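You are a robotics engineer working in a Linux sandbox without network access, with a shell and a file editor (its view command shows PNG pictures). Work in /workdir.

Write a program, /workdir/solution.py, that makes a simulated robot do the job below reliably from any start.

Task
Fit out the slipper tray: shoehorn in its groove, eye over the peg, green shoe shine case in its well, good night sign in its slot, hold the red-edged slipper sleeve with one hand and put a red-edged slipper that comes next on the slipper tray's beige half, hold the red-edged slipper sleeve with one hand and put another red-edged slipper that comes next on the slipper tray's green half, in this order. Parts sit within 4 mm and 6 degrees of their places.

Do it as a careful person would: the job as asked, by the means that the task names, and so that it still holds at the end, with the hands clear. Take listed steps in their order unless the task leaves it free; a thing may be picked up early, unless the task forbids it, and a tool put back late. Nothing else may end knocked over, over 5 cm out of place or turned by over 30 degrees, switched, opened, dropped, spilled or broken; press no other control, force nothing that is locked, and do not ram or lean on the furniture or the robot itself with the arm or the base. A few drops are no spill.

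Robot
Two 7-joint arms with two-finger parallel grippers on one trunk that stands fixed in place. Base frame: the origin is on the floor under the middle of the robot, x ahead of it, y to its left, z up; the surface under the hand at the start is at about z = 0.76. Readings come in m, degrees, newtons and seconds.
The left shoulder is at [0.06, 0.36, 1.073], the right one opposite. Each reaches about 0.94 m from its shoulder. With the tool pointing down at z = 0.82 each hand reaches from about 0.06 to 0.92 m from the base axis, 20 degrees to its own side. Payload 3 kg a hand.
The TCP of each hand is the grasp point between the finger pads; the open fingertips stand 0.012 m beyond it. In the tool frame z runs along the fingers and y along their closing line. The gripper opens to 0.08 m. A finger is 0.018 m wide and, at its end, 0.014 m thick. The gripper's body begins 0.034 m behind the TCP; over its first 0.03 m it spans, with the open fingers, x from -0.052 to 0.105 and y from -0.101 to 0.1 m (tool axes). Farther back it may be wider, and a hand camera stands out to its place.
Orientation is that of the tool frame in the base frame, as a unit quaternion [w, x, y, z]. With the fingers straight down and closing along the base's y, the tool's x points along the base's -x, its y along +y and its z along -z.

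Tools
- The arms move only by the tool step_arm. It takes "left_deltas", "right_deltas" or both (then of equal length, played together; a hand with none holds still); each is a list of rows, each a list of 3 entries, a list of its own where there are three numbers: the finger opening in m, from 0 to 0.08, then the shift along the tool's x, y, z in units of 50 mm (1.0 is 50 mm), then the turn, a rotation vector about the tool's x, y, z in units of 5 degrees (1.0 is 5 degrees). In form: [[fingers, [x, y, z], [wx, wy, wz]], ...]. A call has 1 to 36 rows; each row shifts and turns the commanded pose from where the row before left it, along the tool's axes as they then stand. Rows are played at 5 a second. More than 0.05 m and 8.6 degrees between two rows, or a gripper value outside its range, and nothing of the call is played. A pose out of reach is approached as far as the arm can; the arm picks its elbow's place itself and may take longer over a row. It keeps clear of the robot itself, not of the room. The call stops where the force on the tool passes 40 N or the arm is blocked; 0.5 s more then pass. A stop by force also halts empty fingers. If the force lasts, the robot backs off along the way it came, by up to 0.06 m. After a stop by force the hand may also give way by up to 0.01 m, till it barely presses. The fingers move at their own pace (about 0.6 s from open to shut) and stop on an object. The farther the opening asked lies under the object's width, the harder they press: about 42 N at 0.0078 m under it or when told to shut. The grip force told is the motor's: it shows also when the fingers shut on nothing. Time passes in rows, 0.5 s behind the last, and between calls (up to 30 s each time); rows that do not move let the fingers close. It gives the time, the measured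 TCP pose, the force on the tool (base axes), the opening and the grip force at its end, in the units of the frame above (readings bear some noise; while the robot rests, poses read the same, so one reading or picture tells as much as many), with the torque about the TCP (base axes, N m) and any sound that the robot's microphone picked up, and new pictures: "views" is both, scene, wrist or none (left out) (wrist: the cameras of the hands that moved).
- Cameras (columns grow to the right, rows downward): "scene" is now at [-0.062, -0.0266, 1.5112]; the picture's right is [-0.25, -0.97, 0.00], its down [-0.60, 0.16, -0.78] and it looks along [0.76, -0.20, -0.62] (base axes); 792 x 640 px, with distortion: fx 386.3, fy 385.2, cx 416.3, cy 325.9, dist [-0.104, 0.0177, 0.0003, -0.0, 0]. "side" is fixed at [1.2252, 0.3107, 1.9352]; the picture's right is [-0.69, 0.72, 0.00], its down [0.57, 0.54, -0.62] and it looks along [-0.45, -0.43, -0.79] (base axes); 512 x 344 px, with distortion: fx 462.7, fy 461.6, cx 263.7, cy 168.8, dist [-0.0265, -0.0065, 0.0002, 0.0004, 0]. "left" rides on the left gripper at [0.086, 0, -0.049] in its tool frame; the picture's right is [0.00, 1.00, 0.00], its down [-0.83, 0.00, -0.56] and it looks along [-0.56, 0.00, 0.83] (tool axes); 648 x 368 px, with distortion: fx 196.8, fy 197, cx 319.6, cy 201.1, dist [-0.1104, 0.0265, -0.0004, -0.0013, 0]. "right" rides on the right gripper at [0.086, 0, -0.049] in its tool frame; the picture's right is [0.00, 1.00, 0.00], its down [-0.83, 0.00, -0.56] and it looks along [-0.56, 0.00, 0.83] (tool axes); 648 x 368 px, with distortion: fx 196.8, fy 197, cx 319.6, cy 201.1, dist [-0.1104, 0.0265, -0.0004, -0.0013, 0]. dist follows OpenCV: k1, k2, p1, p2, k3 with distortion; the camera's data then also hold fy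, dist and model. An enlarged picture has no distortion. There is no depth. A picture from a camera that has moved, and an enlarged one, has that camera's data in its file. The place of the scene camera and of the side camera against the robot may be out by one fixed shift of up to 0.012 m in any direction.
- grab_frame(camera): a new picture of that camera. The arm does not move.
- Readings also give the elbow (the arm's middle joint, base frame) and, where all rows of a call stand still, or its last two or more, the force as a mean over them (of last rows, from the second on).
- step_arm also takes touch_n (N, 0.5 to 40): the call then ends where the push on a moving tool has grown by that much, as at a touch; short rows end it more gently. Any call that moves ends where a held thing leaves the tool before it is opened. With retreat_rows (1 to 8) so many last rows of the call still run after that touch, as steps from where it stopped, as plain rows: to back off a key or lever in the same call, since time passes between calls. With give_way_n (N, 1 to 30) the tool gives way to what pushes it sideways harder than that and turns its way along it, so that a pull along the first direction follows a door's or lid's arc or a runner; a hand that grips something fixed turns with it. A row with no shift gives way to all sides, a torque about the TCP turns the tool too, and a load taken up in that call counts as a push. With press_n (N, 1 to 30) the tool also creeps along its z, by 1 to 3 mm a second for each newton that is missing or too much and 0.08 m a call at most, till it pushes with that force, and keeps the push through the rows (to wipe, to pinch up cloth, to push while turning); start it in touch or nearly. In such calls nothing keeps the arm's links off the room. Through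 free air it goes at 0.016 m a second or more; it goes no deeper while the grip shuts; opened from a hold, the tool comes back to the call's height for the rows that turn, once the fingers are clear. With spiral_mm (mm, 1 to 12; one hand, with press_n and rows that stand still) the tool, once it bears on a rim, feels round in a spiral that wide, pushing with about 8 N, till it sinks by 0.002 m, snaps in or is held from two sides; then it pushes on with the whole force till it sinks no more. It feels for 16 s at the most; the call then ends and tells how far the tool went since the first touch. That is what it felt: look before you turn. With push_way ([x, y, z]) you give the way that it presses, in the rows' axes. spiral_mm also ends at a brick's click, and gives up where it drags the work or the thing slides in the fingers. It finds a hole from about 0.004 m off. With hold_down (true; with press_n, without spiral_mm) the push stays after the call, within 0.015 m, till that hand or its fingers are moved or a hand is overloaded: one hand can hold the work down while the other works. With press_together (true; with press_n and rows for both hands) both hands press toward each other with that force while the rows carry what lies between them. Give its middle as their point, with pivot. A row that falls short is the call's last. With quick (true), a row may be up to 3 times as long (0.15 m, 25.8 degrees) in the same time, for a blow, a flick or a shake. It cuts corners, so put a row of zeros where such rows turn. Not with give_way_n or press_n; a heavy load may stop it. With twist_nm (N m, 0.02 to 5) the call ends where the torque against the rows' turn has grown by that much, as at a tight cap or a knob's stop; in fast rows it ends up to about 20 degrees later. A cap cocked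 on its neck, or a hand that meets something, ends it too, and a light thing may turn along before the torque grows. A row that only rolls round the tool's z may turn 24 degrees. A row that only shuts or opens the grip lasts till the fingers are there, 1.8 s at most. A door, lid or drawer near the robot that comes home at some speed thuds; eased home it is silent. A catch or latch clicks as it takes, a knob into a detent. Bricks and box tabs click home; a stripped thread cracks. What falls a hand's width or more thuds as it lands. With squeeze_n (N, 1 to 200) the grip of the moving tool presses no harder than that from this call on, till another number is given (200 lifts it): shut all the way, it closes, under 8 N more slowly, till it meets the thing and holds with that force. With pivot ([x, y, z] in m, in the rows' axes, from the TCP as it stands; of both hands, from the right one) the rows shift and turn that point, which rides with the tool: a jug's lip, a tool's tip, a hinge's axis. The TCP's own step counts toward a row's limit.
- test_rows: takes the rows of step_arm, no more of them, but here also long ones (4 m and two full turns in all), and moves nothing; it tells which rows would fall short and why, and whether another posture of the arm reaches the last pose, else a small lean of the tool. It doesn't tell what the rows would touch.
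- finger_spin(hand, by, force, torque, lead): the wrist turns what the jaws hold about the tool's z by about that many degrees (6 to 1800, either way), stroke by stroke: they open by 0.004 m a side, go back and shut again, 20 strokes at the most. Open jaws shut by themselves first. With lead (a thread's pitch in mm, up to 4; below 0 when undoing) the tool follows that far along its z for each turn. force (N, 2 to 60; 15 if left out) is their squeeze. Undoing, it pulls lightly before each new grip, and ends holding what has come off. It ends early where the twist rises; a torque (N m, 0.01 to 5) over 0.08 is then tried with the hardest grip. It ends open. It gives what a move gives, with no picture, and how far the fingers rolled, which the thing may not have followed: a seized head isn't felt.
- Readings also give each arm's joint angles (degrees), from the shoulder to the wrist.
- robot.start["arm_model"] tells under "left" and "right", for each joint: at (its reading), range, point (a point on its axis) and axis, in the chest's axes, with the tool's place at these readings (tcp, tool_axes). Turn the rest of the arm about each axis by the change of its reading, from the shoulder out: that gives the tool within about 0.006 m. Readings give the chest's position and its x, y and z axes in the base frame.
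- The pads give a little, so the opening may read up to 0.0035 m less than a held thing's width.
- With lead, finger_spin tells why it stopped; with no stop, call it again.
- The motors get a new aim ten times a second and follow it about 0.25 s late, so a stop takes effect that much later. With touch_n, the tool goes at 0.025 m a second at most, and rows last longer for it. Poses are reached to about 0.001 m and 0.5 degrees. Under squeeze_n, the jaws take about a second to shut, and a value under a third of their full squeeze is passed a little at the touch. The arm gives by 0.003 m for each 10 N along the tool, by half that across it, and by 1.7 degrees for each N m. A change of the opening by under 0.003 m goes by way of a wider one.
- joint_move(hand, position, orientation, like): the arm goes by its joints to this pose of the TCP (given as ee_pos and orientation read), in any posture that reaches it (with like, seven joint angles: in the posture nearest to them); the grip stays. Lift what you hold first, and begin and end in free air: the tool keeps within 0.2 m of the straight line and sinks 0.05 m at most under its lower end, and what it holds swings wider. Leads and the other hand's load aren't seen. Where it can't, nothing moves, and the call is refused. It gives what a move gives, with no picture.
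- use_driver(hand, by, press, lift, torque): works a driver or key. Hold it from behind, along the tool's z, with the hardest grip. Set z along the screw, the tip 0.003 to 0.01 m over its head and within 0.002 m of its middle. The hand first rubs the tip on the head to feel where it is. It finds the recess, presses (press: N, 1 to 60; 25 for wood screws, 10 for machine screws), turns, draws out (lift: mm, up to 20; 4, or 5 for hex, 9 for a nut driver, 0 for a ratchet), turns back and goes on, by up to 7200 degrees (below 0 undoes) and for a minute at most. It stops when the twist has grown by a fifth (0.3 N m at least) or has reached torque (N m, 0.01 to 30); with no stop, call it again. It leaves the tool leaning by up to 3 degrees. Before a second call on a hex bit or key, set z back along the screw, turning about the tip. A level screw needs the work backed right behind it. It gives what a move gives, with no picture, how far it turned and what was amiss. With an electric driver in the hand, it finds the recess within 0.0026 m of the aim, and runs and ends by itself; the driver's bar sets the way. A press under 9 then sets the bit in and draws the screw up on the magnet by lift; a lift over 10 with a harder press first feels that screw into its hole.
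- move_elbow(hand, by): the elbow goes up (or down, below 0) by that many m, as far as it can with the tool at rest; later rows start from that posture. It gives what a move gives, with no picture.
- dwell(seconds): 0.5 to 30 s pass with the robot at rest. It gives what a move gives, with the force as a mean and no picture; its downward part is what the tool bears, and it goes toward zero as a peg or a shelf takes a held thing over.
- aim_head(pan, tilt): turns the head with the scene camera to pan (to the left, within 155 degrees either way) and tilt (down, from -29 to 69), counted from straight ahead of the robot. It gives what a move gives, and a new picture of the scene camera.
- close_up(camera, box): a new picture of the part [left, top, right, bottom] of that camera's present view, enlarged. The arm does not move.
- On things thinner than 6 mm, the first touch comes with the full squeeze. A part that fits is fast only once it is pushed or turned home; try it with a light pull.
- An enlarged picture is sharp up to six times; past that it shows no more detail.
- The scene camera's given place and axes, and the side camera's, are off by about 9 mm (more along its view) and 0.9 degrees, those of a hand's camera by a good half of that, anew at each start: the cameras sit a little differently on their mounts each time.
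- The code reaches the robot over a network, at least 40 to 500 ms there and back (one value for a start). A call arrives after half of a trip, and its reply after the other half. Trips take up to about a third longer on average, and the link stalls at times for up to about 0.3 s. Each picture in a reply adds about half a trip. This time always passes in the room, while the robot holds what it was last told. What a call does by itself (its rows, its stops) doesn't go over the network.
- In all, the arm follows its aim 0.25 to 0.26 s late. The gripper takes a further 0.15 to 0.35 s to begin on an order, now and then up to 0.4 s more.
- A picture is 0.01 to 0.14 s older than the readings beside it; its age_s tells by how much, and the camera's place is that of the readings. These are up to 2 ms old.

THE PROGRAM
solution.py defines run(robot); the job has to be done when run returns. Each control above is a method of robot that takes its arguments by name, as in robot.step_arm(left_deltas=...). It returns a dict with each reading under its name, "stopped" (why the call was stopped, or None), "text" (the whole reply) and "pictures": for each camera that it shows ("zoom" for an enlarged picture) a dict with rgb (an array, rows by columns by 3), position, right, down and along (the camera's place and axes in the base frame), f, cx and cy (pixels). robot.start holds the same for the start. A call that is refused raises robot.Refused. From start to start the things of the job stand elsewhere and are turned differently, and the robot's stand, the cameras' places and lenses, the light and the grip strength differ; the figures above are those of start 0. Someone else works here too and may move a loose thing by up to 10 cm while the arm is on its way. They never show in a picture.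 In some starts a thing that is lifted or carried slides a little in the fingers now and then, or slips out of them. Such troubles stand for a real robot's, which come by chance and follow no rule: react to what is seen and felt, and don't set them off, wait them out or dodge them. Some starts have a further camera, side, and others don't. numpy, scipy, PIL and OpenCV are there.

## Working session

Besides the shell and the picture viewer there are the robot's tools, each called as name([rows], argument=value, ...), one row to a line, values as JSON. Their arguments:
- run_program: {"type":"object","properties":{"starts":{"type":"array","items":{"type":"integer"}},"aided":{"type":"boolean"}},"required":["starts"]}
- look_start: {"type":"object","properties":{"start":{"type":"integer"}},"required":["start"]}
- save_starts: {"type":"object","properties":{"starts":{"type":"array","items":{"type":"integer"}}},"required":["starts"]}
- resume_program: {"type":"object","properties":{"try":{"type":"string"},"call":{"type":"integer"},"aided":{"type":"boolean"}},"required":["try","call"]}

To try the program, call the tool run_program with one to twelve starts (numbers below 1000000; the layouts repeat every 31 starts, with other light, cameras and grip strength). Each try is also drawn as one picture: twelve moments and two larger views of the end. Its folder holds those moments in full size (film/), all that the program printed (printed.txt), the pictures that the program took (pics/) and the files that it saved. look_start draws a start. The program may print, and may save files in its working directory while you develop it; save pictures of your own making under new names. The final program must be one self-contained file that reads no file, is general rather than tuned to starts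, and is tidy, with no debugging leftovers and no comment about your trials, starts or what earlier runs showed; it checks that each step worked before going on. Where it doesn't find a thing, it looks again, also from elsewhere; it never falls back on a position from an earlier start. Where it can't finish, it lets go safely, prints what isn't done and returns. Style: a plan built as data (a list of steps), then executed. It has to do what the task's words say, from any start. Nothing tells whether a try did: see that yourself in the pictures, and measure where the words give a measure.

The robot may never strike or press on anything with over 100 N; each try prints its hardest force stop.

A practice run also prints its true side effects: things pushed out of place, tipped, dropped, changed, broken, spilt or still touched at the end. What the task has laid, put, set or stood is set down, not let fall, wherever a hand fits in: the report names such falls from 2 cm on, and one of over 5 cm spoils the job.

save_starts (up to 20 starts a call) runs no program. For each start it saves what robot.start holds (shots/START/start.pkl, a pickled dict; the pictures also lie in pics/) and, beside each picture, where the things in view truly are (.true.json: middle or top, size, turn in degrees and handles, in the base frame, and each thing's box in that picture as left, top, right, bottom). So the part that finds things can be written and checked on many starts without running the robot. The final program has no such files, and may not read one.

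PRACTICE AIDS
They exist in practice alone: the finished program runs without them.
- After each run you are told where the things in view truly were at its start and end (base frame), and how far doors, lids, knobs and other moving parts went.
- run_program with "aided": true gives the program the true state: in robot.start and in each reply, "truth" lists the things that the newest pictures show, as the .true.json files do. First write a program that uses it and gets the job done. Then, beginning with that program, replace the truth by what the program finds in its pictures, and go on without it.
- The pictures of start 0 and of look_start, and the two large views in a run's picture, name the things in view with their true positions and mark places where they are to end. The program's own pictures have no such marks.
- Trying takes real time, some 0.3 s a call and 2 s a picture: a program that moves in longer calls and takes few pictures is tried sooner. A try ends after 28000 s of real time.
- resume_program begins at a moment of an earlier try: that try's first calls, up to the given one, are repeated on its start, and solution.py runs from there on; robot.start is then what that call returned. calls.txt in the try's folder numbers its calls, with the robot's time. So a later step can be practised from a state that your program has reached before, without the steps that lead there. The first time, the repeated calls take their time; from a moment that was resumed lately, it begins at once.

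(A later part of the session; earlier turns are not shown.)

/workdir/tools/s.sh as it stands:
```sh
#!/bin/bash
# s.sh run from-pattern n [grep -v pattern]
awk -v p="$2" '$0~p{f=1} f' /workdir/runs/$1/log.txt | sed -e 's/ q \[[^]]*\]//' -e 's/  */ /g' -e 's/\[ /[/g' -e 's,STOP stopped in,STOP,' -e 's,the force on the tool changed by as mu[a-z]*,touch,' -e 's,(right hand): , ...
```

```bash
cd /workdir && sed -n 200,490p src/d_job.py
```

```text
        if missing:
            self.survey(*missing)

    def check_tray(self, views):
        """Measure the tray anew; if it is not near where it was, find it again. True if it had stayed."""
        for view, (thing, pose) in product(views, self.places.items()):
            for corners in thing.corners(pose) if thing is not TRAY else ():
                view.hide(corners)

        def fits(known):
            yield fit(views, TRAY.edges, known, CLOSING_IN[2:], ON_TABLE)
            for guess in [known] + scan(views[0], TRAY.edges, known, (0.03, 0.03), (-3, 0, 3))[:3]:
                yield fit(views, TRAY.edges, guess, (0.004, 0.002, 0.001), ON_TABLE)

        pose, share = best_of(fits(self.places[TRAY]), 0.75)
        if share < 0.62:
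            self.survey(TRAY)
        else:
            self.remember(TRAY, pose)
        return share >= 0.62

    def shortfall(self):
        """How far the tray has to come toward the robot for the hand to reach its far side."""
        for distance in np.arange(0, 0.2, 0.001):
            tray = shifted(self.places[TRAY], x=-distance)
            if all(self.right.spare_reach(tray @ pose) > 0.009 for pose in FAR_REACHES):
                break
        return distance

    def shove(self):
        """Reckon where the drawn tray has pushed what lay in its path. Gives those parts."""
        pushed = set()
        for part in set(PARTS) & set(self.places) - self.in_tray:
            foot = HOLDER if part is SIGN else part
            while gap(TRAY.boxes, self.places[TRAY], foot.points(shifted(self.places[foot], z=0.001))) < 0:
                self.remember(part, shifted(self.places[part], x=-0.002))
                pushed.add(part)
        return pushed

    def draw_tray(self):
        """Draw the tray nearer with the fingertips on its mat, no farther than is needed."""
        arm, pushed = self.right, set()
        for force in (8, 10, 12, 12, 12, 12):
            if self.shortfall() < 0.005:
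                break
            spot = self.places[TRAY] @ tool((-0.035, 0.033, MAT + TIP + 0.002), 180, 12)
            arm.opening = 0.0
            self.travel(shifted(spot, z=0.045))
            if not self.check_tray(self.look()):
                continue
            before, distance = self.places[TRAY], self.shortfall()
            arm.move(shifted(spot, z=0.005))
            arm.feel(0.008)
            arm.press(force, rest=3)
            arm.press(force, shifted(arm.pose, x=-distance - 0.001))
            arm.play(arm.rows(arm.track([shifted(arm.aim, z=0.08)])))
            self.remember(TRAY, shifted(before, x=-distance))
            self.check_tray(self.look())
            pushed |= self.shove()
        else:
            raise Setback("the tray does not come within reach")
        for part in pushed:
            self.locate(part)

    def choose_grip(self, part):
        """The grip that takes the part to its seat with room for the hand, else one that takes it to a stage.
        Gives the part's pose, the grip, the width and where the part goes, or None."""
        arm, points = self.right, self.obstacles(part)
        poses = [self.places[part]] + [self.places[part] @ HALF_TURN] * part.two_way
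        options = []
        for grips, target, extra in [(part.grips, part.seat, 0)] + [(part.spare_grips, stage, 100) for stage in part.stages]:
            for pose, (rank, (grip, width)) in product(poses, enumerate(grips)):
                start, end = pose @ grip, self.places[TRAY] @ target @ grip
                boxes = hand_boxes(min(width + 0.014, WIDE_OPEN))
                room = min([gap(boxes, shifted(start, z=z), points) for z in (0, 0.015, 0.03)]
                           + [gap(boxes[4:], end, points)])
                turning = abs(tool_angles(start)[0] - tool_angles(end)[0])
                spare = min(map(arm.spare_reach, (start, end, set_aside(shifted(end, z=0.03), part.aside))))
                if spare > 0.002 and room > -0.002:
                    cost = extra + 0.3 * rank + turning / 90 + 300 * max(0, 0.008 - room) + 200 * (room < 0.002)
                    cost += 100 * max(0, 0.02 - spare)
                    options.append((cost, pose, grip, width, target))
        for _, pose, grip, width, target in sorted(options, key=lambda option: option[0])[:12]:
            start, end = pose @ grip, self.places[TRAY] @ target @ grip
            if arm.can(*self.way(arm.pose, start), shifted(start, z=0.05), shifted(end, z=0.04), end):
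                return pose, grip, width, target
        return None

    def examine(self, views, part, expected):
        """The pose of a part that lies not far from the expected one in pictures from close by, else None.
        If it does not seem to lie level, a look from a second place tells how it lies."""
        def fits(guess):
            top = frame((guess @ part.top)[:3, 3], heading(guess))
            for lean in part.leans:
                yield fit(views, part.near_edges, top @ frame(tilt=lean) @ inv(part.top), CLOSING_IN, part.slack, fewest=55)

        pose, share = best_of(fits(expected), 0.72)
        if share > 0.72:
            return pose
        guesses = scan(views[0], part.near_edges, expected, (0.04, 0.04), range(-24, 25, 6))[:3]
        level, share = best_of((result for guess in guesses for result in fits(self.grounded(part, guess))), 0.72)
        if share > 0.72:
            return level
        self.travel(self.in_reach(self.right.aim @ frame((0, 0.04, -0.015))), rest=1)
        views = views + self.look(carry(level, part.near_edges[:, :3]))
        pose, share = best_of((fit(views, part.near_edges, guess, (0.008, *CLOSING_IN), ASKEW, fewest=110)
                               for guess in [level, expected] + guesses), 0.72)
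        return pose if share > 0.6 else None

    def locate(self, part):
        """Bring the open hand over the part and measure how it lies. Gives the grip and its width."""
        for _ in range(5 + len(self.leads)):
            choice, seen = self.choose_grip(part), None
            if choice:
                pose, grip, width, self.target = choice
                self.right.opening = min(width + 0.014, WIDE_OPEN)
                self.travel(shifted(pose @ grip, z=0.05))
                views = self.look(carry(pose, part.near_edges[:, :3]))
                seen = self.examine(views, part, pose)
            if seen is not None:
                self.remember(part, seen)
                if apart(seen @ grip, pose @ grip)[0] < 0.006 and abs(heading(inv(seen) @ pose)) < 5:
                    self.leads = []
                    return grip, width
            elif self.leads:
                self.settle(part, self.leads.pop(0))
            elif not choice:
                self.survey(part, *set(PARTS) & set(self.places) - self.in_tray - {part})
            elif self.note(views[0], part):
                self.survey(part)
        raise Setback(f"there is no way to grip the {part.name}")

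    def pick(self, part):
        """Grip the part and lift it."""
        arm = self.right
        grip, width = self.locate(part)
        seen = self.places[part]
        goal = seen @ grip
        above = min(0.04, seen[2, 3] + part.height + 0.003 - lowest(hand_boxes(arm.opening), goal))
        arm.move(shifted(goal, z=above))
        if arm.feel(above, force=5, pace=0.004) and arm.pose[2, 3] > goal[2, 3] + 0.002:
            raise Setback(f"the fingers met something on their way down to the {part.name}")
        arm.grip(0.0, rows=2, squeeze_n=PART_SQUEEZE)
        if abs(arm.width - width + 0.001) > 0.004:
            raise Setback(f"the fingers did not close on the {part.name}")
        loose = inv(arm.pose) @ seen
        self.held, self.in_hand = part, shifted(loose, y=-loose[1, 3])
        del self.places[part]
        self.in_tray.discard(part)
        arm.nudge(z=0.016, pace=0.008)

    def settle(self, part, pose):
        """Take it that the part has come down from pose."""
        self.places[part] = self.grounded(part, pose)
        self.in_tray.discard(part)
        if self.places[part][2, 3] > self.table + part.stands_on:
            self.in_tray.add(part)

    def lose(self):
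        """The held part has left the fingers somewhere along the hand's trail. Note the places to look at."""
        leads = []
        for rows_back in (3, 5, 1, 7):
            pose = self.right.trail[-rows_back:][0] @ self.in_hand
            if all(np.any(np.greater(apart(pose, lead), (0.04, 24))) for lead in leads):
                leads.append(pose)
        self.settle(self.held, leads[0])
        self.held, self.leads = None, leads[1:]

    def gauge(self, *also):
        """Measure how the held part sits in the fingers. Gives the pictures, which show the further points too."""
        arm, part = self.right, self.held
        if not arm.holds:
            raise Setback(f"the {part.name} slipped out of the fingers")
        edges = moved(part.held_edges, self.in_hand)
        views = self.look(np.vstack([carry(arm.pose, edges[:, :3]), *also]))
        pose, share = best_of((fit(views, edges, shifted(arm.pose, z=-slid), CLOSING_IN, BETWEEN_PADS)
                               for slid in np.arange(0, 0.026, 0.005)), 0.75)
        if share < 0.5:
            raise Setback(f"the {part.name} cannot be made out in the fingers")
        self.in_hand = inv(arm.pose) @ pose @ self.in_hand
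        for view, corners in product(views, part.corners(arm.pose @ self.in_hand)):
            view.hide(corners)
            view.hide_fingers(arm.width)
        return views

    def over_seat(self, height):
        """The tool pose that has the held part over its seat, its underside at that height in the tray."""
        return self.places[TRAY] @ at_height(self.held.seat, height) @ inv(self.in_hand)

    def hover(self):
        """The tool pose that has both the held part and its seat in view, as low as there is room."""
        boxes, points = hand_boxes(self.right.width), self.obstacles(self.held, over=0.024)
        for height in PEG + np.arange(0.009, 0.06, 0.005):
            pose = set_aside(self.over_seat(height), self.held.aside)
            if min(gap(boxes, pose, points), gap(self.held.boxes, pose @ self.in_hand, points)) > 0.008:
                break
        return pose

    def let_go(self):
        arm, part = self.right, self.held
        self.places[part] = arm.pose @ self.in_hand
        self.in_tray.add(part)
        arm.grip(min(arm.width + 0.009, WIDE_OPEN), rows=2)
        self.held = None
        arm.nudge(z=0.04, pace=0.015)

    def shift_over(self, goal, **options):
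        """A short move that goes sideways at the higher of its two heights."""
        height = max(goal[2, 3], self.right.aim[2, 3])
        self.right.move(at_height(self.right.aim, height), at_height(goal, height), goal, **options)

    def insert(self):
        """Bring the held part to its seat, line it up by sight and lower it in by touch."""
        arm, part = self.right, self.held
        for _ in range(8):
            hover = self.hover()
            if apart(arm.pose, hover)[0] > 0.06:
                self.travel(hover, rest=1)
            else:
                self.shift_over(hover, pace=0.012, rest=1)
            opening = carry(self.places[TRAY] @ at_height(part.seat, part.rim), box(*part.solids[0][:2], (0,)))
            if not self.check_tray(self.gauge(opening)):
                continue
            goal = self.over_seat(part.entry + 0.002)
            self.shift_over(goal, pace=0.01)
            arm.trim(goal)
            fingers_low = goal[2, 3] - lowest(hand_boxes(arm.width), goal) + self.table + part.rim + 0.0005
            home = max(self.over_seat(part.seat[2, 3] - 0.001)[2, 3], fingers_low)
            arm.feel(goal[2, 3] - home, pace=0.0015)
            if arm.pose[2, 3] < home + 0.0035:
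                return self.let_go()
        raise Setback(f"the {part.name} does not go into its seat")

    def lay_down(self):
        arm = self.right
        self.travel(shifted(self.places[TRAY] @ self.target @ inv(self.in_hand), z=0.012))
        arm.feel(0.013)
        self.let_go()

    def is_seated(self, part):
        """Look from where the hand is whether the part lies in its seat."""
        seat = self.places[TRAY] @ part.seat
        views = self.look(carry(seat, part.near_edges[:, :3]))
        pose, share = best_of((fit(views, part.near_edges, seat @ frame(tilt=lean), CLOSING_IN, FREE)
                               for lean in part.leans), 0.72)
        self.places[part] = pose = pose if share > 0.6 else seat
        self.check_tray(views)
        self.places[part] = pose
        distance, angle = apart(self.places[TRAY] @ part.seat @ part.middle, pose @ part.middle)
        return share > 0.6 and distance < 0.0033 and angle < 5

    def fit_part(self, part):
        if not self.held:
            self.draw_tray()
            self.pick(part)
        if self.target is not part.seat:
            self.lay_down()
            self.pick(part)
        if self.target is not part.seat:
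            raise Setback(f"the {part.name} cannot be taken the right way round")
        self.insert()
        if not self.is_seated(part):
            raise Setback(f"the {part.name} does not lie right in its seat")

    def find_flat_sign(self):
        """Look round the holder and over the tray. Gives the pose of the sign if it lies flat there, else None."""
        self.right.opening = 0.0
        for base in (HOLDER, TRAY):
            self.travel(self.in_reach(looking(self.places[base][:3, 3], 0.18, 90, 25)), rest=1)
            views = self.look()
            for _, guess in search(views[0], FLAT_SIGN.patches, self.table, DESK, FLAT_SIGN.cell, FLAT_SIGN.turns)[:12]:
                pose, share = fit(views, FLAT_SIGN.edges, self.grounded(FLAT_SIGN, guess), (0.008, 0.004, 0.002), ASKEW, 0.0003)
                if share > 0.7:
                    pose, share = fit(self.look(carry(pose, FLAT_SIGN.edges[:, :3]))[1:], FLAT_SIGN.edges, pose, CLOSING_IN, ASKEW)
                    if share > 0.72:
                        return at_height(pose, max(pose[2, 3], self.grounded(FLAT_SIGN, pose)[2, 3]))
        return None

    def raise_sign(self):
        """If the sign has fallen flat, take it by its sides and stand it on the mat."""
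        if FLAT_SIGN in self.places:
            self.places[SIGN] = self.places.pop(FLAT_SIGN)
        pose = None if self.held else self.find_flat_sign()
        if pose is not None:
            del self.places[SIGN]
            self.places[FLAT_SIGN], self.leads = pose, []
            self.pick(FLAT_SIGN)
        if self.held is FLAT_SIGN:
            self.gauge()
            self.lay_down()
            self.settle(SIGN, self.places.pop(FLAT_SIGN) @ inv(STOOD_UP))
```

```bash
cd /workdir && cat src/e_slippers.py
```

```text
# ---------------------------------------------------------------- the slippers

# In the sleeve's frame: where its film is pinched, and where that pinch is then held,
# raised to make the mouth gape and drawn back to make room in front of it.
FILM_PINCH = tool((0.284, 0, 0.045), 180)
FILM_HELD = tool((0.354, 0, 0.11), 180)
MOUTH_ROOM = np.array([[(0.002, -0.06, 0), (0.12, 0.06, 0.1)]])
HEEL_INSIDE, HEEL_OUTSIDE, TOE_OUTSIDE, MOUTH = 0.12, 0.035, 0.03, 0.085

# The fingertips' way onto a heel, as (ahead, height): through the open air, or low under the lip of the film and then up.
ONTO_BARE_HEEL = [(-0.065, 0.038), (0.014, 0.038)]
ONTO_COVERED_HEEL = [(-0.075, 0.021), (-0.03, 0.021), (-0.018, 0.034), (0.014, 0.034)]

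# The heel tapers, so it creeps forward in the fingers: once as they shut, and once more on the way to the tray.
HEEL_GRIP, HEEL_SQUEEZE, HEEL_CREEP = tool((0.004, 0, TIP)), 20, frame((0.002, 0, 0))
BESIDE_HEEL = box((0.004, 0.01, 0.016), (-0.052, 0.052), (0,))
SAGGING = (0.01, 0.01, 0.0005, 0.005, 0.05, 0.2)
LYING = (0.01, 0.01, 0.01, 0.03, 0.1, 0.2)

# A slipper swings in the grip on its heel, so it is led with its toe trailing. A station of that way is
# (ahead, aside, turn, slope): the toe's place and the slipper's turn, counted from its seat, and how steep it stands.
STEEP, SHALLOW = 40, 18


def stations_between(start, goal, pace):
    leg = np.subtract(goal, start)
    count = int(max(norm(leg[:2]) / pace, abs(leg[2:]).max() / 8)) + 1
    return list(np.linspace(start, goal, count + 1)[1:])


class Job(Fitter):
    """Also lays out the slippers."""

    def __init__(self, robot):
        super().__init__(robot)
        self.sleeve_home, self.sleeve_stand, self.heel = None, None, None

    def find_sleeve(self):
        """Look down on the sleeve. Once it has been handled, only its closed end is as it was."""
        for _ in range(2):
            self.travel(self.in_reach(self.places[SLEEVE] @ tool((0.03, 0, 0.2), 180, 42)), rest=1)
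            view = self.look()[0]
            if not self.note(view, SLEEVE):
                return view
            if self.sleeve_home is not None:
                self.places[SLEEVE] = scan(view, SLEEVE_END, self.sleeve_home, (0.12, 0.08), range(-20, 21, 4), cell=0.003)[0]
                return view
            self.survey(SLEEVE)
        raise Setback("the slipper sleeve cannot be made out")

    def pinch_film(self):
        """Press the left fingertips on the film and gather a fold."""
        arm = self.left
        arm.feel(0.035, pace=0.004)
        arm.press(6, rest=4)
        arm.opening = 0.0
        arm.press(6, rest=6)

    def hold_sleeve(self):
        """Pinch the sleeve's closed end with the left hand and raise it."""
        arm = self.left
        arm.opening, self.right.opening = 0.03, 0.0
        if arm.pose[2, 3] < LEFT_REST[2, 3] - 0.01:
            arm.move(at_height(arm.aim, self.table + 0.2), LEFT_REST)
        before = self.find_sleeve()
        sleeve = self.places[SLEEVE]
        arm.move(shifted(sleeve @ FILM_PINCH, z=0.1), sleeve @ FILM_PINCH, rest=2)
        (was, _), (now, share) = (fit([view], SLEEVE.edges, sleeve, (0.008, 0.004, 0.002), tolerance=SLEEVE.tolerance)
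                                  for view in (before, self.look()[0]))
        if apart(now, was)[0] > 0.01 or (share < 0.4 and self.sleeve_home is None):
            raise Setback("the slipper sleeve does not lie where it was seen")
        self.pinch_film()
        self.check_hold()
        if self.sleeve_home is None:
            self.sleeve_home = sleeve
            for back in np.arange(0, 0.1, 0.005):
                self.sleeve_stand = sleeve @ frame((back, 0, 0))
                if gap(MOUTH_ROOM, self.sleeve_stand, self.obstacles(SLEEVE)) > 0:
                    break
            self.heel = self.sleeve_stand @ frame((HEEL_INSIDE, 0, 0))
        goal = self.sleeve_stand @ FILM_HELD
        arm.move(at_height(shifted(arm.aim, *0.3 * (goal - arm.aim)[:3, 3]), goal[2, 3]), goal, pace=0.015)
        self.places[SLEEVE] = goal @ inv(at_height(FILM_PINCH, FILM_HELD[2, 3]))
        self.check_hold()

    def check_hold(self):
        if not self.left.holds:
            raise Setback("the sleeve is not in the left hand")

    def in_sleeve(self, pose):
        """How far along the sleeve a pose lies, if it is in line with it; else far ahead of it."""
        along, across, _ = (inv(self.sleeve_stand) @ pose)[:3, 3]
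        return along if abs(across) < 0.08 else -1.0

    def heel_guesses(self, slipper):
        yield self.heel
        try:
            self.survey(slipper)
            yield self.places.pop(slipper)
        except Setback:
            pass
        for along in (0.08, -0.04, -0.16):
            yield self.sleeve_stand @ frame((along, 0, 0))

    def find_heel(self, slipper):
        """Look down on the heel of the next slipper, first where it is expected. Gives the pictures."""
        self.right.opening = 0.0
        for guess in self.heel_guesses(slipper):
            guess = frame((*guess[:2, 3], self.table + SOLE / 2), heading(guess))
            self.travel(self.in_reach(guess @ tool((-0.05, 0, 0.11), 180, 30)), rest=1)
            views = self.look(carry(guess, box((-0.05, 0.09), (-0.06, 0.06), (0,))))
            pose, share = best_of((fit(views, HEEL, pose, (0.004, 0.002), SAGGING, slipper.tolerance)
                                   for pose in scan(views[0], HEEL, guess, (0.08, 0.06), range(-24, 25, 6))[:3]), 0.7)
            if share > 0.7:
                self.heel = frame(pose[:3, 3], heading(pose))
                return views
        raise Setback("no slipper's heel is to be seen")

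    def is_bare(self, view):
        """Whether the heel lies clear of the film, with room for the fingers beside it."""
        beside = np.median(redness(view, carry(at_height(self.heel, self.table), BESIDE_HEEL)).reshape(-1, 2), axis=0)
        return self.in_sleeve(self.heel) < (0.06 if beside.min() > 0.3 else 0.0)

    def drag_heel(self):
        """Reach into the sleeve's mouth, press on the heel with shut fingers and draw it out."""
        arm, depth = self.right, self.in_sleeve(self.heel)
        heel = frame((*self.heel[:2, 3], self.table), heading(self.sleeve_stand))
        drag = -max(depth - HEEL_OUTSIDE, 0.02) * heel[:3, 0]
        first, *rest = (heel @ tool((ahead, 0, height), 180, 30)
                        for ahead, height in (ONTO_COVERED_HEEL if depth > MOUTH else ONTO_BARE_HEEL))
        arm.move(at_height(first, self.table + 0.04), first)
        arm.move(*rest, pace=0.008)
        arm.feel(0.025, force=2)
        arm.press(7, rest=4)
        on_heel = arm.pose[2, 3]
        arm.press(7, shifted(arm.aim, *drag), pace=0.006)
        if arm.pose[2, 3] > on_heel - 0.006:
            self.heel = shifted(heel, *drag)
        arm.nudge(*heel[:3, :3] @ (-0.01, 0, 0.02), pace=0.01)
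        self.check_hold()

    def pinch_heel(self, slipper, views):
        """Take the heel by its sides, low enough to hold it and high enough to miss what lies under it.
        The fingers barely span it, so they come down behind it and slide on."""
        arm, behind = self.right, shifted(HEEL_GRIP, x=-0.01, z=-0.001)
        arm.opening = WIDE_OPEN
        self.travel(self.in_reach(self.heel @ shifted(behind, z=0.05), spare=0.004), rest=1)
        views = views + self.look(carry(self.heel, HEEL[:, :3]))
        pose, share = fit(views, HEEL, self.heel, (0.005, 0.003, 0.0015), LYING, tolerance=0.0004)
        if share < 0.6:
            raise Setback("the heel does not stay where it is seen")
        self.heel = frame((*pose[:2, 3], max(pose[2, 3], self.table)), heading(pose))
        above = self.heel @ shifted(behind, z=0.011)
        arm.move(above, pace=0.02)
        arm.trim(above)
        touched = arm.feel(0.011, pace=0.0015)
        if arm.pose[2, 3] > above[2, 3] - 0.0075:
            raise Setback("the fingers met something on their way down to the heel")
        arm.move(at_height(self.heel @ HEEL_GRIP, arm.aim[2, 3] + 0.0004 * touched), pace=0.004)
        arm.grip(0.0, rows=4, squeeze_n=HEEL_SQUEEZE)
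        if not 0.062 < arm.width < 0.0785:
            raise Setback("the fingers did not close on the heel")
        self.held, self.in_hand = slipper, inv(at_height(HEEL_GRIP, arm.pose[2, 3] - self.heel[2, 3])) @ HEEL_CREEP

    def station(self):
        """The station at which the held slipper is."""
        heel = inv(self.places[TRAY] @ self.held.seat) @ self.right.pose @ self.in_hand
        slope = np.degrees(np.arcsin(min(heel[2, 3] / SLIPPER_LENGTH, 1)))
        toe = carry(frame(heel[:3, 3], heading(heel), slope), (SLIPPER_LENGTH, 0, 0))
        return np.array([toe[0] - SLIPPER_LENGTH, toe[1], heading(heel), slope])

    def slipper_at(self, station):
        ahead, aside, turn, slope = station
        toe = self.places[TRAY] @ self.held.seat @ frame((SLIPPER_LENGTH + ahead, aside, 0), turn, slope)
        return toe @ frame((-SLIPPER_LENGTH, 0, 0))

    def lead(self, *stations, pace=0.02):
        """Lead the held slipper through the stations, with the hand tilted half as much as the slipper."""
        way = [station for leg in zip((self.station(), *stations), stations) for station in stations_between(*leg, 3 * pace)]
        self.right.move(*(self.in_reach(self.slipper_at(station) @ frame(tilt=-station[3] / 2) @ inv(self.in_hand), 0.006)
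                          for station in way), pace=pace)

    def draw_out(self):
        """Raise the heel, going backward till the toe has left the sleeve."""
        start = self.station()
        inside = max(self.in_sleeve(self.slipper_at(start)) + SLIPPER_LENGTH - TOE_OUTSIDE - 0.025, 0)

        def backed(distance, slope):
            return np.r_[start[:2] - distance * frame(yaw=start[2])[:2, 0], start[2], slope]

        for distance, slope, pace in ((0.01, start[3] + 3.5, 0.008), (0.01 + 0.45 * inside, 13, 0.015)):
            self.lead(backed(distance, slope), pace=pace)
            if inside:
                self.check_hold()
        self.lead(backed(0.01 + inside, 26), backed(0.025 + inside, STEEP), pace=0.015)

    def route(self):
        """The shortest way for the toe round what stands on the desk: aside, back, and across to its half."""
        start, points = self.station(), self.obstacles(SLEEVE, *SLIPPERS, over=0.012)
        ways = [np.array([start, (start[0], aside, 0, STEEP), (ahead, aside, 0, STEEP), (ahead, 0, 0, STEEP)])
                for aside, ahead in product(start[1] + np.arange(0, 0.15, 0.015), -np.arange(0.015, 0.2, 0.015))]
        ways.sort(key=lambda way: abs(np.diff(way[:, :2], axis=0)).sum() - way[-1, 0])

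        def room(way):
            stations = [station for leg in zip(way, way[1:]) for station in stations_between(*leg, 0.015)]
            return min(gap(self.held.boxes, self.slipper_at(station), points) for station in stations)

        return best_of(((way[1:], room(way)) for way in ways), 0.009)[0]

    def over_half(self, height):
        """The tool pose that has the held heel over its place, leaning no more than the reach asks for."""
        for roll in range(0, -10, -1):
            pose = self.places[TRAY] @ self.held.seat @ frame((0, 0, height), roll=roll) @ inv(self.in_hand)
            if self.right.spare_reach(pose) > 0.008:
                break
        return pose

    def bring_to_half(self):
        """Lead the slipper onto its half of the mat, lower it and slide it forward."""
        *way, last = self.route()
        self.lead(*way, last)
        self.in_hand = self.in_hand @ HEEL_CREEP
        self.lead((last[0] - 0.01, 0, 0, SHALLOW), (-0.005, 0, 0, 3), pace=0.015)

    def put_down(self, depth):
        """Lower what the right hand holds till it rests, and let go."""
        arm = self.right
        arm.feel(depth, force=2, pace=0.0015 if depth < 0.02 else 0.004)
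        if self.held in SLIPPERS:
            self.heel, self.held = arm.pose @ self.in_hand, None
            arm.grip(WIDE_OPEN, rows=3)
            arm.nudge(*self.heel[:3, :3] @ (-0.008, 0, 0.002), pace=0.004)
        else:
            arm.grip(min(arm.width + 0.014, WIDE_OPEN), rows=3)
            self.lose()
        arm.nudge(z=0.05, pace=0.02)

    def lies_right(self, slipper):
        seat = self.places[TRAY] @ slipper.seat
        self.travel(self.in_reach(looking(carry(seat, (0.1, 0, 0)), 0.24, 90, 20)), rest=1)
        views = self.look(carry(seat, INSOLE[:, :3]))
        laid = frame((*self.heel[:2, 3], seat[2, 3]), heading(self.heel))
        self.heel, share = best_of((fit(views, INSOLE, laid @ frame(yaw=turn), (0.008, 0.004, 0.002), FREE, slipper.tolerance)
                                    for turn in (0, 6, -6)), 0.75)
        for view, corners in product(views, slipper.corners(self.heel)):
            view.hide(corners)
        self.check_tray(views)
        off = inv(self.places[TRAY] @ slipper.seat) @ self.heel
        return share > 0.6 and norm(carry(off, (0.13, 0, 0))[:2] - (0.13, 0)) < 0.004 and abs(heading(off)) < 4

    def lay_slipper(self, slipper):
        if not self.left.holds:
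            self.hold_sleeve()
        for _ in range(4):
            views = self.find_heel(slipper)
            if self.is_bare(views[0]):
                break
            self.drag_heel()
        else:
            raise Setback("the heel does not come out of the sleeve")
        self.pinch_heel(slipper, views)
        if np.all(np.less(apart(self.heel, self.places[TRAY] @ slipper.seat), (0.04, 20))):
            self.right.nudge(z=0.01, pace=0.005)
        else:
            self.draw_out()
            self.bring_to_half()
        self.right.move(self.over_half(0.005), pace=0.004)
        self.right.trim(self.over_half(0.005))
        self.put_down(0.006)
        if not self.lies_right(slipper):
            raise Setback(f"the {slipper.name} does not lie right")
        self.places[slipper] = self.heel
        self.in_tray.add(slipper)
        self.heel = self.sleeve_stand @ frame((0.07, 0, 0))

    def return_sleeve(self):
        """Lay the sleeve down where it was."""
        arm = self.left
        if arm.holds:
            arm.move(at_height(self.sleeve_home @ FILM_PINCH, arm.aim[2, 3]), self.sleeve_home @ FILM_PINCH, pace=0.015)
            arm.feel(0.026, pace=0.004)
        arm.grip(0.04, rows=3)
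        arm.move(at_height(arm.aim, LEFT_REST[2, 3]), pace=0.03)

    def regroup(self):
        """After a setback: note what the right hand has lost, lay down a slipper that it still has, and get it clear."""
        arm = self.right
        if self.held in SLIPPERS:
            flat = self.station() * (1, 1, 1, 0)
            if arm.holds:
                self.lead(flat + (-0.01, 0, 0, 3), pace=0.015)
                self.put_down(0.022)
            else:
                self.heel, self.held = self.slipper_at(flat), None
        if self.held and not arm.holds:
            self.lose()
        if not self.held:
            if arm.opening == 0 and arm.width > 0.0007:
                arm.grip(min(arm.width + 0.014, WIDE_OPEN), rows=3)
            arm.move(at_height(arm.aim, max(arm.aim[2, 3], self.table + 0.09)), pace=0.02)

    def withdraw(self):
        """Let go of everything and bring both hands clear."""
        self.regroup()
        if self.held:
            self.put_down(lowest(self.held.boxes, self.right.pose @ self.in_hand) - self.table + 0.005)
        self.return_sleeve()
        self.travel(RIGHT_REST)


# ---------------------------------------------------------------- the plan

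@dataclass
class Step:
    """An action that raises a Setback unless it has worked, and a remedy that goes before each further try."""
    text: str
    action: callable
    arguments: tuple = ()
    tries: int = 7
    remedy: callable = None


PLAN = [
    Step("find the slipper tray", Job.calibrate, tries=3),
    Step("find the shoehorn, the case, the sign and the sleeve", Job.find_things, tries=2),
    Step("put the shoehorn in its groove, eye over the peg", Job.fit_part, (HORN,)),
    Step("put the shoe shine case in its well", Job.fit_part, (CASE,)),
    Step("put the good night sign in its slot", Job.fit_part, (SIGN,), remedy=Job.raise_sign),
    Step("hold the sleeve and put a slipper on the beige half", Job.lay_slipper, (BEIGE_SLIPPER,)),
    Step("hold the sleeve and put a slipper on the green half", Job.lay_slipper, (GREEN_SLIPPER,)),
]


def carry_out(job, step):
    """Try the step till it has worked. False if it never does."""
    for attempt in range(step.tries):
        try:
            if attempt:
                job.regroup()
            if attempt and step.remedy:
                step.remedy(job)
            step.action(job, *step.arguments)
            return True
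        except (Setback, job.robot.Refused) as setback:
            print(f"{step.text}: {setback}")
    return False


def run(robot):
    job = Job(robot)
    for number, step in enumerate(PLAN):
        if not carry_out(job, step):
            print("Not done:", "; ".join(rest.text for rest in PLAN[number:]))
            break
    else:
        print("The slipper tray is fitted out.")
    carry_out(job, Step("bring the hands clear", Job.withdraw, tries=3))
```

```bash
cd /workdir && cat src/dev.py src/t_all.py src/t_drop.py; cat tools/dv.py; cat runs/036_start5/printed.txt | head -30
```

```text
# ================================================================ DEV
import pickle as _pk, traceback as _tb, sys as _sys, time as _time
np.set_printoptions(suppress=True,precision=1,linewidth=220)
_LOG=open('log.txt','w'); _S={'truth':{}, 'n':0,'clock':0,'views':[], 'all':[]}
_print0=print
def log(*a): _print0('%6.1f'%_S['clock'],*a,file=_LOG,flush=True)
def p6(P): return np.r_[P[:3,3]*1e3,turn_of(P)]
def tp(P): return np.r_[P[:3,3]*1e3,tool_angles(P)]
class _Rob:
    def __init__(s,r): s._r=r; s.start=r.start; s.Refused=r.Refused
    def __getattr__(s,n):
        f=getattr(s._r,n)
        def g(**k):
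            r=f(**k); _S['n']+=1; _S['clock']=r.get('clock',_S['clock'])
            if r.get('truth'):
                seen=set()
                for t in r['truth']:
                    nm=t['name']
                    if nm=='red-edged slipper':
                        if nm not in seen: _S['truth'][nm]=[]
                        _S['truth'][nm].append(t); seen.add(nm)
                    else: _S['truth'][nm]=t
            who=_sys._getframe(1); names=[]
            while who and len(names)<5: names.append(who.f_code.co_name); who=who.f_back
            if n=='step_arm':
                for sd in('left','right'):
                    if sd+'_deltas' in k:
                        A=Arm(None,sd,r)
                        log('  #%d'%_S['n'],'<'.join(x for x in names if x not in('play','_play')),sd[0],len(k[sd+'_deltas']),tp(A.pose),'F',r[sd+'_wrist_force'],'w%.1f/%.1f g%.0f/%.0f'%(r['left_grip_width']*1e3,r['right_grip_width']*1e3,r['left_grip_force'],r['right_grip_force']),'q',np.round(r[sd+'_joint angles']).astype(int).tolist(),('STOP '+r['stopped'][:70]) if r['stopped'] else '', 'SOUND '+r['text'].split('sound')[1][:60] if 'sound' in r['text'] else '')
            elif n=='test_rows':
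                if 'every row is in reach' not in r['text']: log('  #%d test'%_S['n'],r['text'][:200].replace('\n',' '))
            return r
        return g
_fit0=fit
def fit(views,edges,pose,reaches,*a,**k):
    P,sh=_fit0(views,edges,pose,reaches,*a,**k); who=_sys._getframe(1).f_code.co_name
    if who not in('spot','calibrate'):
        log('    fit',who,'#%d'%_S['n'],'share %.2f'%sh,'change',p6(inv(pose)@P),'at',p6(P))
        for v in views: v.marks=getattr(v,'marks',[])+[(v.edges(edges,P,0.001),P,k.get('tolerance',0.00012))]
        for i,v in enumerate(views):
            im=np.clip(v.picture['rgb'][...,::-1]*1.4,0,255).astype(np.uint8).copy()
            for sg,Q,tol in v.marks:
                if len(sg[0]):
                    for u,m in zip(v.pixels(carry(Q,sg[0])),abs(v.misses(sg,Q,tol))): cv2.circle(im,(int(round(u[0]*16)),int(round(u[1]*16))),16,(0,255,255) if m<2.5 else (255,0,0),-1,cv2.LINE_AA,4)
            cv2.imwrite('v%03d_%d.jpg'%(v.n,i),im)
    return P,sh
_look0=Desk.look
def _look(self,*a,**k):
    V=_look0(self,*a,**k); who=_sys._getframe(1).f_code.co_name
    for v in V:
        v.n=_S['n']; _S['all'].append((who,_S['n'],{**{a:b for a,b in v.picture.items() if a!='rgb'},'jpg':cv2.imencode('.jpg',v.picture['rgb'],[1,97])[1]},self.right.pose,self.right.width+1*bool(self.held),(self.mount,self.offset),dict(_S['truth'])))
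    return V
Desk.look=_look
_spot0=Desk.spot
def _spot(self,view,thing,*a):
    P=_spot0(self,view,thing,*a); log('    spot',thing.name,None if P is None else p6(P)); return P
Desk.spot=_spot
def truth(*names):
    for n in names:
        t=_S['truth'].get(n)
        for t in (t if isinstance(t,list) else [t]):
            if t: log('    TRUE',{k:v for k,v in t.items() if k not in('size','box')})
def slips():
    out=[]
    for t in _S['truth'].get('red-edged slipper',[]):
        cs=np.array(t['corners']); i=min((norm(cs[i]-cs[(i+1)%4]),i) for i in range(4))[1]
        heel=(cs[i]+cs[(i+1)%4])/2; toe=(cs[(i+2)%4]+cs[(i+3)%4])/2; u=toe-heel
        out.append((heel,np.degrees(np.arctan2(u[1],u[0]))))
        log('    SLIP heel',heel*1e3,'toe',toe*1e3,'yaw %.1f'%out[-1][1],'mid',t['centre'],'roll %.0f'%(1e3*(cs[i]-cs[(i+1)%4])[2]))
    t=_S['truth'].get('red-edged slipper sleeve')
    if t: log('    SLEEVE',t['centre'],np.round(np.array(t.get('corners',[0]))*1e3).astype(int).tolist())
    return out
def dump(): _pk.dump(_S['all'],open('views.pkl','wb'))
_play0=Arm.play
def _play(self,rows,**k):
    aim=self.aim
    for _,s,t in rows: aim=aim@twist(np.r_[np.multiply(s,0.05),np.radians(t)*5])
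    r=_play0(self,rows,**k)
    if _S.get('lag',1): log('        lag',(self.pose-aim)[:3,3]*1e3,turn_of(self.pose@inv(aim)))
    return r
Arm.play=_play
_run0=run
def print(*a):
    log('PRINT',*a); _print0('%.0fs'%_S['clock'],str(a[0]).split(': ')[-1][:90])
_co0=carry_out
def carry_out(job,step):
    log('==',step.text); _S['job']=job; r=_co0(job,step)
    return r
def _wrap(name):
    f=getattr(Job,name)
    def g(self,*a,**k):
        r=f(self,*a,**k)
        log('  --',name,r if isinstance(r,(bool,np.bool_)) else '', 'heel',None if self.heel is None else p6(self.heel))
        if name in('find_heel','lies_right'): slips()
        return r
    setattr(Job,name,g)
for _n in ('find_heel','is_bare','pinch_heel','lies_right'): _wrap(_n)
_red0=redness
def redness(v,p):
    r=_red0(v,p); log('    redness',np.round(r*100)); return r
def run(robot):
    _S['lag']=0; _S['hash']=int(abs(robot.start['left_ee_pos'][0])*1e4+abs(robot.start['right_ee_pos'][1])*1e4+abs(robot.start['right_ee_pos'][2])*1e4); log('HASH',_S['hash']%4)
    try: _run0(_Rob(robot))
    except Exception: log(_tb.format_exc()); _print0(_tb.format_exc())
    _print0('clock',_S['clock']); dump()
# deliberate drops in rigid-only tries
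import random as _rnd
_mv0=Arm.move
def _drop_move(self,*way,**k):
    job=_S['job']; D=_S['drop']
    if self.side=='right' and job.held is D[0] and D[1] is not None and _sys._getframe(1).f_code.co_name=='travel':
        track=self.track(way); n=max(1,int(D[1]*(len(track)-1))); D[1]=None
        self.play(self.rows(track[:n+1][-37:]) if n<36 else self.rows(track[:n+1]))
        w=self.width; tr=self.trail; self.opening=min(w+0.006,0.08); self.play(self.still(4)); self.opening=0.0; self.play(self.still(5)); self.trail=tr; lag=_rnd.randrange(5)
        if track[n+1:n+1+lag]: self.play(self.rows([self.aim]+track[n+1:n+1+lag]))
        log('DROP',D[0].name,tp(self.pose),'part',p6(self.pose@job.in_hand)); job.robot.grab_frame(camera='scene'); truth(D[2])
        t=_S['truth'].get(D[2]); _print0('DROP',D[2],np.round((self.pose@job.in_hand@D[0].middle)[:3,3],3).tolist(),'->',t and (t['centre'],t['yaw'],t['tilt'],t['foot_top_z']))
        raise Setback('dropped')
    return _mv0(self,*way,**k)
def run(robot):
    _S['lag']=0; h=int(abs(robot.start['left_ee_pos'][0])*1e4+abs(robot.start['right_ee_pos'][1])*1e4+abs(robot.start['right_ee_pos'][2])*1e4); _rnd.seed(h+SEED)
    job=Job(_Rob(robot)); _S['job']=job; _S['drop']=[None,None,None]; Arm.move=_drop_move
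    try:
        for step in PLAN[:2]: carry_out(job,step)
        for step,n in zip(PLAN[2:5],('shoehorn','shoe shine case','good night sign')):
            part=step.arguments[0]
            if part.name not in DROPS and part.name not in ALSO: continue
            _S['drop']=[part,(0.15+0.85*_rnd.random()) if part.name in DROPS else None,n]; step.tries=5
            ok=carry_out(job,step); _print0('OK' if ok else 'FAILED',n); truth(n)
            if not ok: job.regroup()
            if job.held: break
    except Exception: log(_tb.format_exc()); _print0(_tb.format_exc())
    dump()
SEED=1; DROPS=('shoehorn','shoe shine case','good night sign'); ALSO=()

import sys; sys.path.insert(0,'/workdir/tools')
import glob,os,time
for f in ['a_base','b_sight','c_things']:
    if os.path.exists(f'/workdir/src/{f}.py'): exec(compile(open(f'/workdir/src/{f}.py').read(),f,'exec'))
from dat import dat
from mont import mont
np.set_printoptions(suppress=True,precision=2,linewidth=200)
SS=(6,7,9,10,11,16,21,25,26,30)
def views(s,mount=np.eye(4)):
    out=[]
    for d in dat(s):
        v=View(d[2],d[3],mount,np.zeros(3)); v.hide_fingers(0.08); v.tag=d[0]; v.kind=d[1]; v.truth={t['name']:t for t in d[4]} if d[4] else out[-1].truth; v.hand=d[3]; out.append(v)
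    return out
def drawv(v,items,gain=1.0,scale=1):
    im=np.clip(v.picture['rgb'][...,::-1]*float(gain),0,255).astype(np.uint8).copy(); im[v.clear==0]//=2
    im=cv2.resize(im,None,fx=scale,fy=scale,interpolation=cv2.INTER_CUBIC)
    for E,pose in items:
        sg=v.edges(E,pose,0.0008); m=abs(v.misses(sg,pose))
        if not len(m): continue
        for u,k in zip((v.pixels(carry(pose,sg[0]))+0.5)*scale-0.5,m):
            cv2.circle(im,(int(round(u[0]*16)),int(round(u[1]*16))),14,(0,255,255) if k<2.5 else (0,0,255),-1,cv2.LINE_AA,4)
    return im
def p6(P): return np.r_[P[:3,3]*1e3,turn_of(P)]
import pickle
def rv(run):
    out=[]
    for who,n,p,hand,w,mount,T in pickle.load(open(f'/workdir/runs/{run}/views.pkl','rb')):
        p=dict(p); p['rgb']=cv2.imdecode(p.pop('jpg'),1); v=View(p,hand,*(mount if isinstance(mount,tuple) else (mount,np.zeros(3)))); (w<0.5 and v.hide_fingers(w)); v.who,v.n,v.hand,v.w,v.truth=who,n,hand,w,T; v.zoom='dist' not in p; out.append(v)
    return out
def wire(v,items,gain=1.4):
    im=np.clip(v.picture['rgb'][...,::-1]*float(gain),0,255).astype(np.uint8).copy()
    for pts,col in items:
        for u in v.pixels(pts):
            if abs(u).max()<3000: cv2.circle(im,(int(round(u[0]*16)),int(round(u[1]*16))),14,col,-1,cv2.LINE_AA,4)
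    return im
DROP shoehorn [0.669, -0.125, 0.839] -> ([0.692, -0.142, 0.773], 161.0, 0, [0.765, 0.781])
63s dropped
OK shoehorn
159s there is no way to grip the shoe shine case
200s there is no way to grip the shoe shine case
241s there is no way to grip the shoe shine case
284s there is no way to grip the shoe shine case
DROP shoe shine case [0.633, 0.01, 0.847] -> ([0.551, 0.057, 0.773], 20.0, 179, [0.76, 0.787])
318s dropped
FAILED shoe shine case
365s the good night sign is nowhere to be seen
439s the good night sign is nowhere to be seen
474s the fallen sign is nowhere to be seen
508s the fallen sign is nowhere to be seen
541s the fallen sign is nowhere to be seen
FAILED good night sign
```

```bash
cd /workdir && W=190 tools/s.sh 036_start5 "PRINT" 70
```

```text
62.8 PRINT put the shoehorn in its groove, eye over the peg: dropped
63.8 #39 move<_drop_move<regroup r 1 [663.6 -134.9 850. 49.3 -0.1 7.8] F [0.0, 0.8, 0.0] w80.0/0.0 g0/22 
65.3 #41 move<_drop_move<travel r 3 [628.3 -120. 828.8 32.5 -0.2 7.7] F [0.3, -0.4, 0.2] w80.0/36.2 g0/0 
65.3 fit fits #43 share 0.17 change [4.3 2. -0. -0. -0. -0.8] at [591. -145.8 759.8 -0. -0. -148.1]
65.3 fit fits #43 share 0.28 change [2.4 -2.3 0. -0. -0. 1.5] at [635.8 -139.4 765.3 -0. -0. -121.8]
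65.3 fit fits #43 share 0.21 change [1.2 0.7 0. -0. 0. 2.5] at [556.2 -156.5 759.8 0. 0. -168.7]
65.3 fit fits #43 share 0.25 change [0.3 -0.2 0. -0. 0. -4. ] at [569.8 -149.6 759.8 0. 0. -175.3]
67.7 #44 move<_drop_move<travel r 3 [607. -87.7 849.7 32.7 -0.1 7.7] F [-0.3, 0.4, -0.4] w80.0/36.2 g0/0 
67.7 fit > #46 share 0.35 change [4.1 -8. 8. -11.4 0.1 -5. ] at [626.9 -138.7 773.3 -6.8 12.3 -126.3]
67.7 fit > #46 share 0.13 change [-0.4 1.7 -7. 4.6 1.9 -0.7] at [594.8 -143. 752.8 4.2 -5.2 -147.9]
67.7 fit > #46 share 0.33 change [5.1 -7.7 11.1 -6. -1.2 -0.7] at [629.9 -138.8 770.9 -4.8 5.8 -123.8]
67.7 fit > #46 share 0.18 change [4.1 2.2 8.2 -0.6 -5.1 3.4] at [553.6 -158.5 768.1 -7.5 0.4 -167.7]
67.7 fit > #46 share 0.30 change [-3. -1.5 -13.2 2.5 0.7 -1.2] at [572.9 -147.8 746.6 1.4 -3.7 -172.4]
74.3 #48 move<_drop_move<travel r 21 [603.3 -94.1 826.4 196.7 0. -0.3] F [-0.3, 0.5, 0.6] w80.0/36.2 g0/0 
74.3 fit fits #50 share 0.11 change [-2.9 1.4 0. -0. -0. 6.3] at [567.9 -106.5 759.8 -0. 0. -157.2]
74.3 fit fits #50 share 0.20 change [-2.7 -2. 0. 0. -0. -1.5] at [592.8 -122.2 759.8 -0. -0. -152.9]
74.3 fit fits #50 share 0.18 change [-2.6 -0.6 0. 0. -0. -2.8] at [607.6 -115.1 765.3 -0. -0. -154.2]
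74.3 fit fits #50 share 0.10 change [-2.7 -0.5 -0. 0. 0. -1.4] at [595.7 -123.4 765.3 0. -0. -164.9]
76.7 #51 move<_drop_move<travel r 3 [614.4 -132.4 841.4 196.4 0.2 -0.3] F [0.5, -0.6, 1.2] w80.0/36.2 g0/0 
76.7 fit > #53 share 0.17 change [4.4 0.7 -3.9 10.8 6.1 -3.2] at [589.2 -124.8 755.9 11.8 -12.6 -155.3]
76.7 fit > #53 share 0.19 change [12. 6.5 -7.6 9.9 6.8 5.5] at [555.1 -115.7 752.2 11.5 -12.4 -157.2]
76.7 fit > #53 share 0.15 change [-3.7 -1. 2.4 5.6 4.4 -3.4] at [594.1 -122.6 762.2 7.8 -6.1 -154.6]
76.7 fit > #53 share 0.15 change [8.9 -0.7 -6.5 6.3 -9. -2.1] at [597.4 -120.5 753.3 -9.8 -11.4 -152.9]
76.7 fit > #53 share 0.15 change [12.2 1.3 -9.5 11. -5.8 -3.6] at [581.9 -129.4 750.3 -6.2 -17.1 -166.1]
82.8 #55 move<_drop_move<travel r 19 [652.7 -145.6 832.7 48.7 -0.1 -0. ] F [-0.4, -0.9, 0.3] w80.0/36.2 g0/0 
82.8 fit fits #57 share 0.19 change [-0.1 2.5 -0. -0. 0. 4.3] at [628.1 -177. 765.3 0. 0. -126.7]
82.8 fit fits #57 share 0.45 change [0.3 1.6 0. 0. 0. -0.1] at [643.9 -187.8 765.3 0. -0. -107.2]
82.8 fit fits #57 share 0.50 change [-1.6 1. 0. 0. 0. -0.7] at [641.7 -194.5 765.3 0. -0. -107.8]
82.8 fit fits #57 share 0.40 change [-0.2 1.6 -0. -0. -0. 0. ] at [643.7 -160.6 765.3 -0. 0. -113. ]
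85.2 #58 move<_drop_move<travel r 3 [623.4 -118.9 847.8 48.9 -0.1 -0.2] F [0.2, 0.7, 0.3] w80.0/36.2 g0/0 
85.2 fit > #60 share 0.50 change [-3.3 8.1 -14.7 0.2 1.1 0. ] at [650.5 -193.8 750.6 1.1 0.5 -107.8]
85.2 fit > #60 share 0.16 change [1.8 3.2 2.4 2.7 4. 7.5] at [627.4 -178.8 767.7 5.8 -0.9 -123.5]
85.2 fit > #60 share 0.39 change [-7. 11.7 -14. 13.8 10.1 4.8] at [655.8 -183.8 751.3 18.7 -5.9 -101.4]
85.2 fit > #60 share 0.48 change [-3.6 8.9 -14.7 -2.2 1.8 -0.1] at [649.8 -194.8 750.6 0.2 3.3 -107.2]
85.2 fit > #60 share 0.34 change [19.7 0.5 19.4 29.7 -28.3 -7.5] at [634.9 -178.5 784.7 -8.6 -48.5 -114.9]
89.8 #62 move<_drop_move<travel r 7 [598.2 -69.1 829.4 0.4 0.1 7.8] F [-0.5, 0.3, 0.0] w80.0/36.2 g0/0 
89.8 fit fits #64 share 0.12 change [2.2 3.9 -0. -0. -0. 5. ] at [538.2 -73.1 759.8 -0. 0. -174.7]
89.8 fit fits #64 share 0.24 change [-3. 0.1 -0. -0. -0. 1.7] at [511.5 -93.2 759.8 -0. 0. -171.9]
89.8 fit fits #64 share 0.18 change [0.9 -2.5 0. 0. -0. -1.8] at [504.7 -107.5 759.8 -0. -0. -157.4]
89.8 fit fits #64 share 0.20 change [1.8 -0.9 0. 0. -0. -1.7] at [507.2 -91.9 759.8 0. -0. 154.7]
92.4 #65 move<_drop_move<travel r 3 [596.6 -30.4 850.7 0.4 0.1 7.7] F [0.2, 0.2, 0.4] w80.0/36.2 g0/0 
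92.4 fit > #67 share 0.14 change [0.6 0.8 -16.1 -11.2 10. 2.8] at [511. -94.1 743.8 13.6 17.6 -167.8]
92.4 fit > #67 share 0.11 change [1.7 3.8 5.7 0.6 6. 9.1] at [538.6 -73. 765.6 9. -0.9 -170.3]
92.4 fit > #67 share 0.15 change [-3.1 0.2 -15.3 -12.8 14.2 5.8] at [511.5 -93.3 744.5 19.7 19.8 -165.6]
92.4 fit > #67 share 0.07 change [3.5 -2.9 -7.8 -3.1 -3.1 -6.1] at [502.2 -108.3 752. -5.3 3.4 -161.6]
92.4 fit > #67 share 0.18 change [0.2 -1.3 -14.3 -16.5 -4.2 -11.5] at [508.8 -92.1 745.5 1. -22.5 143.4]
92.4 spot shoehorn None
96.9 #68 move<_drop_move<travel r 7 [658.5 -199.5 1055.3 -0.2 21.7 0.2] F [-0.1, 0.0, 0.7] w80.0/36.2 g0/0 
96.9 spot shoehorn [671.2 -202.6 765.3 -0. 0. -108.9]
100.5 #71 move<_drop_move<travel r 9 [688.4 -153.6 832.6 71.4 25.2 0.2] F [0.2, 0.4, -0.1] w80.0/36.2 g0/0 
100.5 fit fits #73 share 0.93 change [-0.6 -0.1 -0. -0. -0. 0.1] at [671.3 -202.1 765.3 -0. -0. -108.9]
101.9 #74 move<_drop_move<pick r 1 [687.8 -151.7 797.1 71.3 24.9 0.1] F [-0.4, 0.5, -0.5] w80.0/36.2 g0/0 
103.3 #75 feel<pick<fit_part r 4 [688.6 -151.2 783.9 71.3 24.9 0.1] F [-0.5, 0.1, -0.8] w80.0/36.2 g0/0 
104.9 #76 grip<pick<fit_part r 2 [688.6 -151.2 783.5 71.3 25. 0.2] F [-0.5, -0.2, -0.8] w80.0/21.2 g0/33 
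106.1 #77 move<_drop_move<nudge r 3 [688.6 -151.1 800.6 71.3 25. 0.2] F [0.5, 0.1, 0.0] w80.0/20.7 g0/31 
110.2 #78 move<_drop_move<travel r 17 [837.2 2.3 816.9 179.3 25.1 0.1] F [-0.3, 0.4, -1.0] w80.0/20.9 g0/34 
110.2 fit > #80 share 0.90 change [-3.9 0.2 8.7 -0.1 0.9 0.1] at [837.3 2.1 807.4 175.1 -1.2 40.3]
110.2 fit fits #80 share 0.99 change [-0. -0.1 0.4 0. -0. -0.1] at [785.3 -174.7 760.2 0. -0. -0.7]
111.8 #81 move<_drop_move<shift_over r 3 [837.4 2.1 819.3 179.3 24.1 0.1] F [0.5, -1.0, -0.6] w80.0/20.9 g0/34 
115.2 #82 feel<insert<fit_part r 14 [837.5 2.9 799.7 179.3 24.2 0.1] F [0.3, 0.5, 0.7] w80.0/20.9 g0/34 
116.4 #83 grip<let_go<insert r 2 [837.5 1.8 798.7 179.3 24.2 0.1] F [-0.5, -0.1, -0.8] w80.0/29.6 g0/0 
117.8 #84 move<_drop_move<nudge r 3 [836.7 2.6 838.6 179.4 24.2 0.1] F [0.1, 0.9, -0.7] w80.0/29.6 g0/0 
117.8 fit > #86 share 1.00 change [-0.1 -0.8 0.3 -0.3 -0.2 -0.2] at [891.3 1.2 772.1 -0.3 -0.2 -0.9]
117.8 fit fits #86 share 0.99 change [-0.1 -0. 0.4 0. -0. 0. ] at [785.3 -174.7 760.3 0. -0. -0.7]
117.8 TRUE {'name': 'shoehorn', 'centre': [0.828, 0.003, 0.78], 'yaw': -91.0, 'tilt': 0, 'foot_top_z': [0.772, 0.788]}
117.8 == put the shoe shine case in its well
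123.5 #87 move<_drop_move<travel r 22 [661.5 -199.6 1053.9 -0.2 22. -0. ] F [0.7, 0.1, 0.9] w80.0/29.6 g0/0 
123.5 spot shoe shine case [536.6 15.3 759.8 0. -0. 93. ]
123.5 spot good night sign None
127.6 #89 move<_drop_move<travel r 6 [617.9 -421.3 1053.6 0.3 25. -0. ] F [0.2, 0.3, -0.2] w80.0/29.6 g0/0 
```

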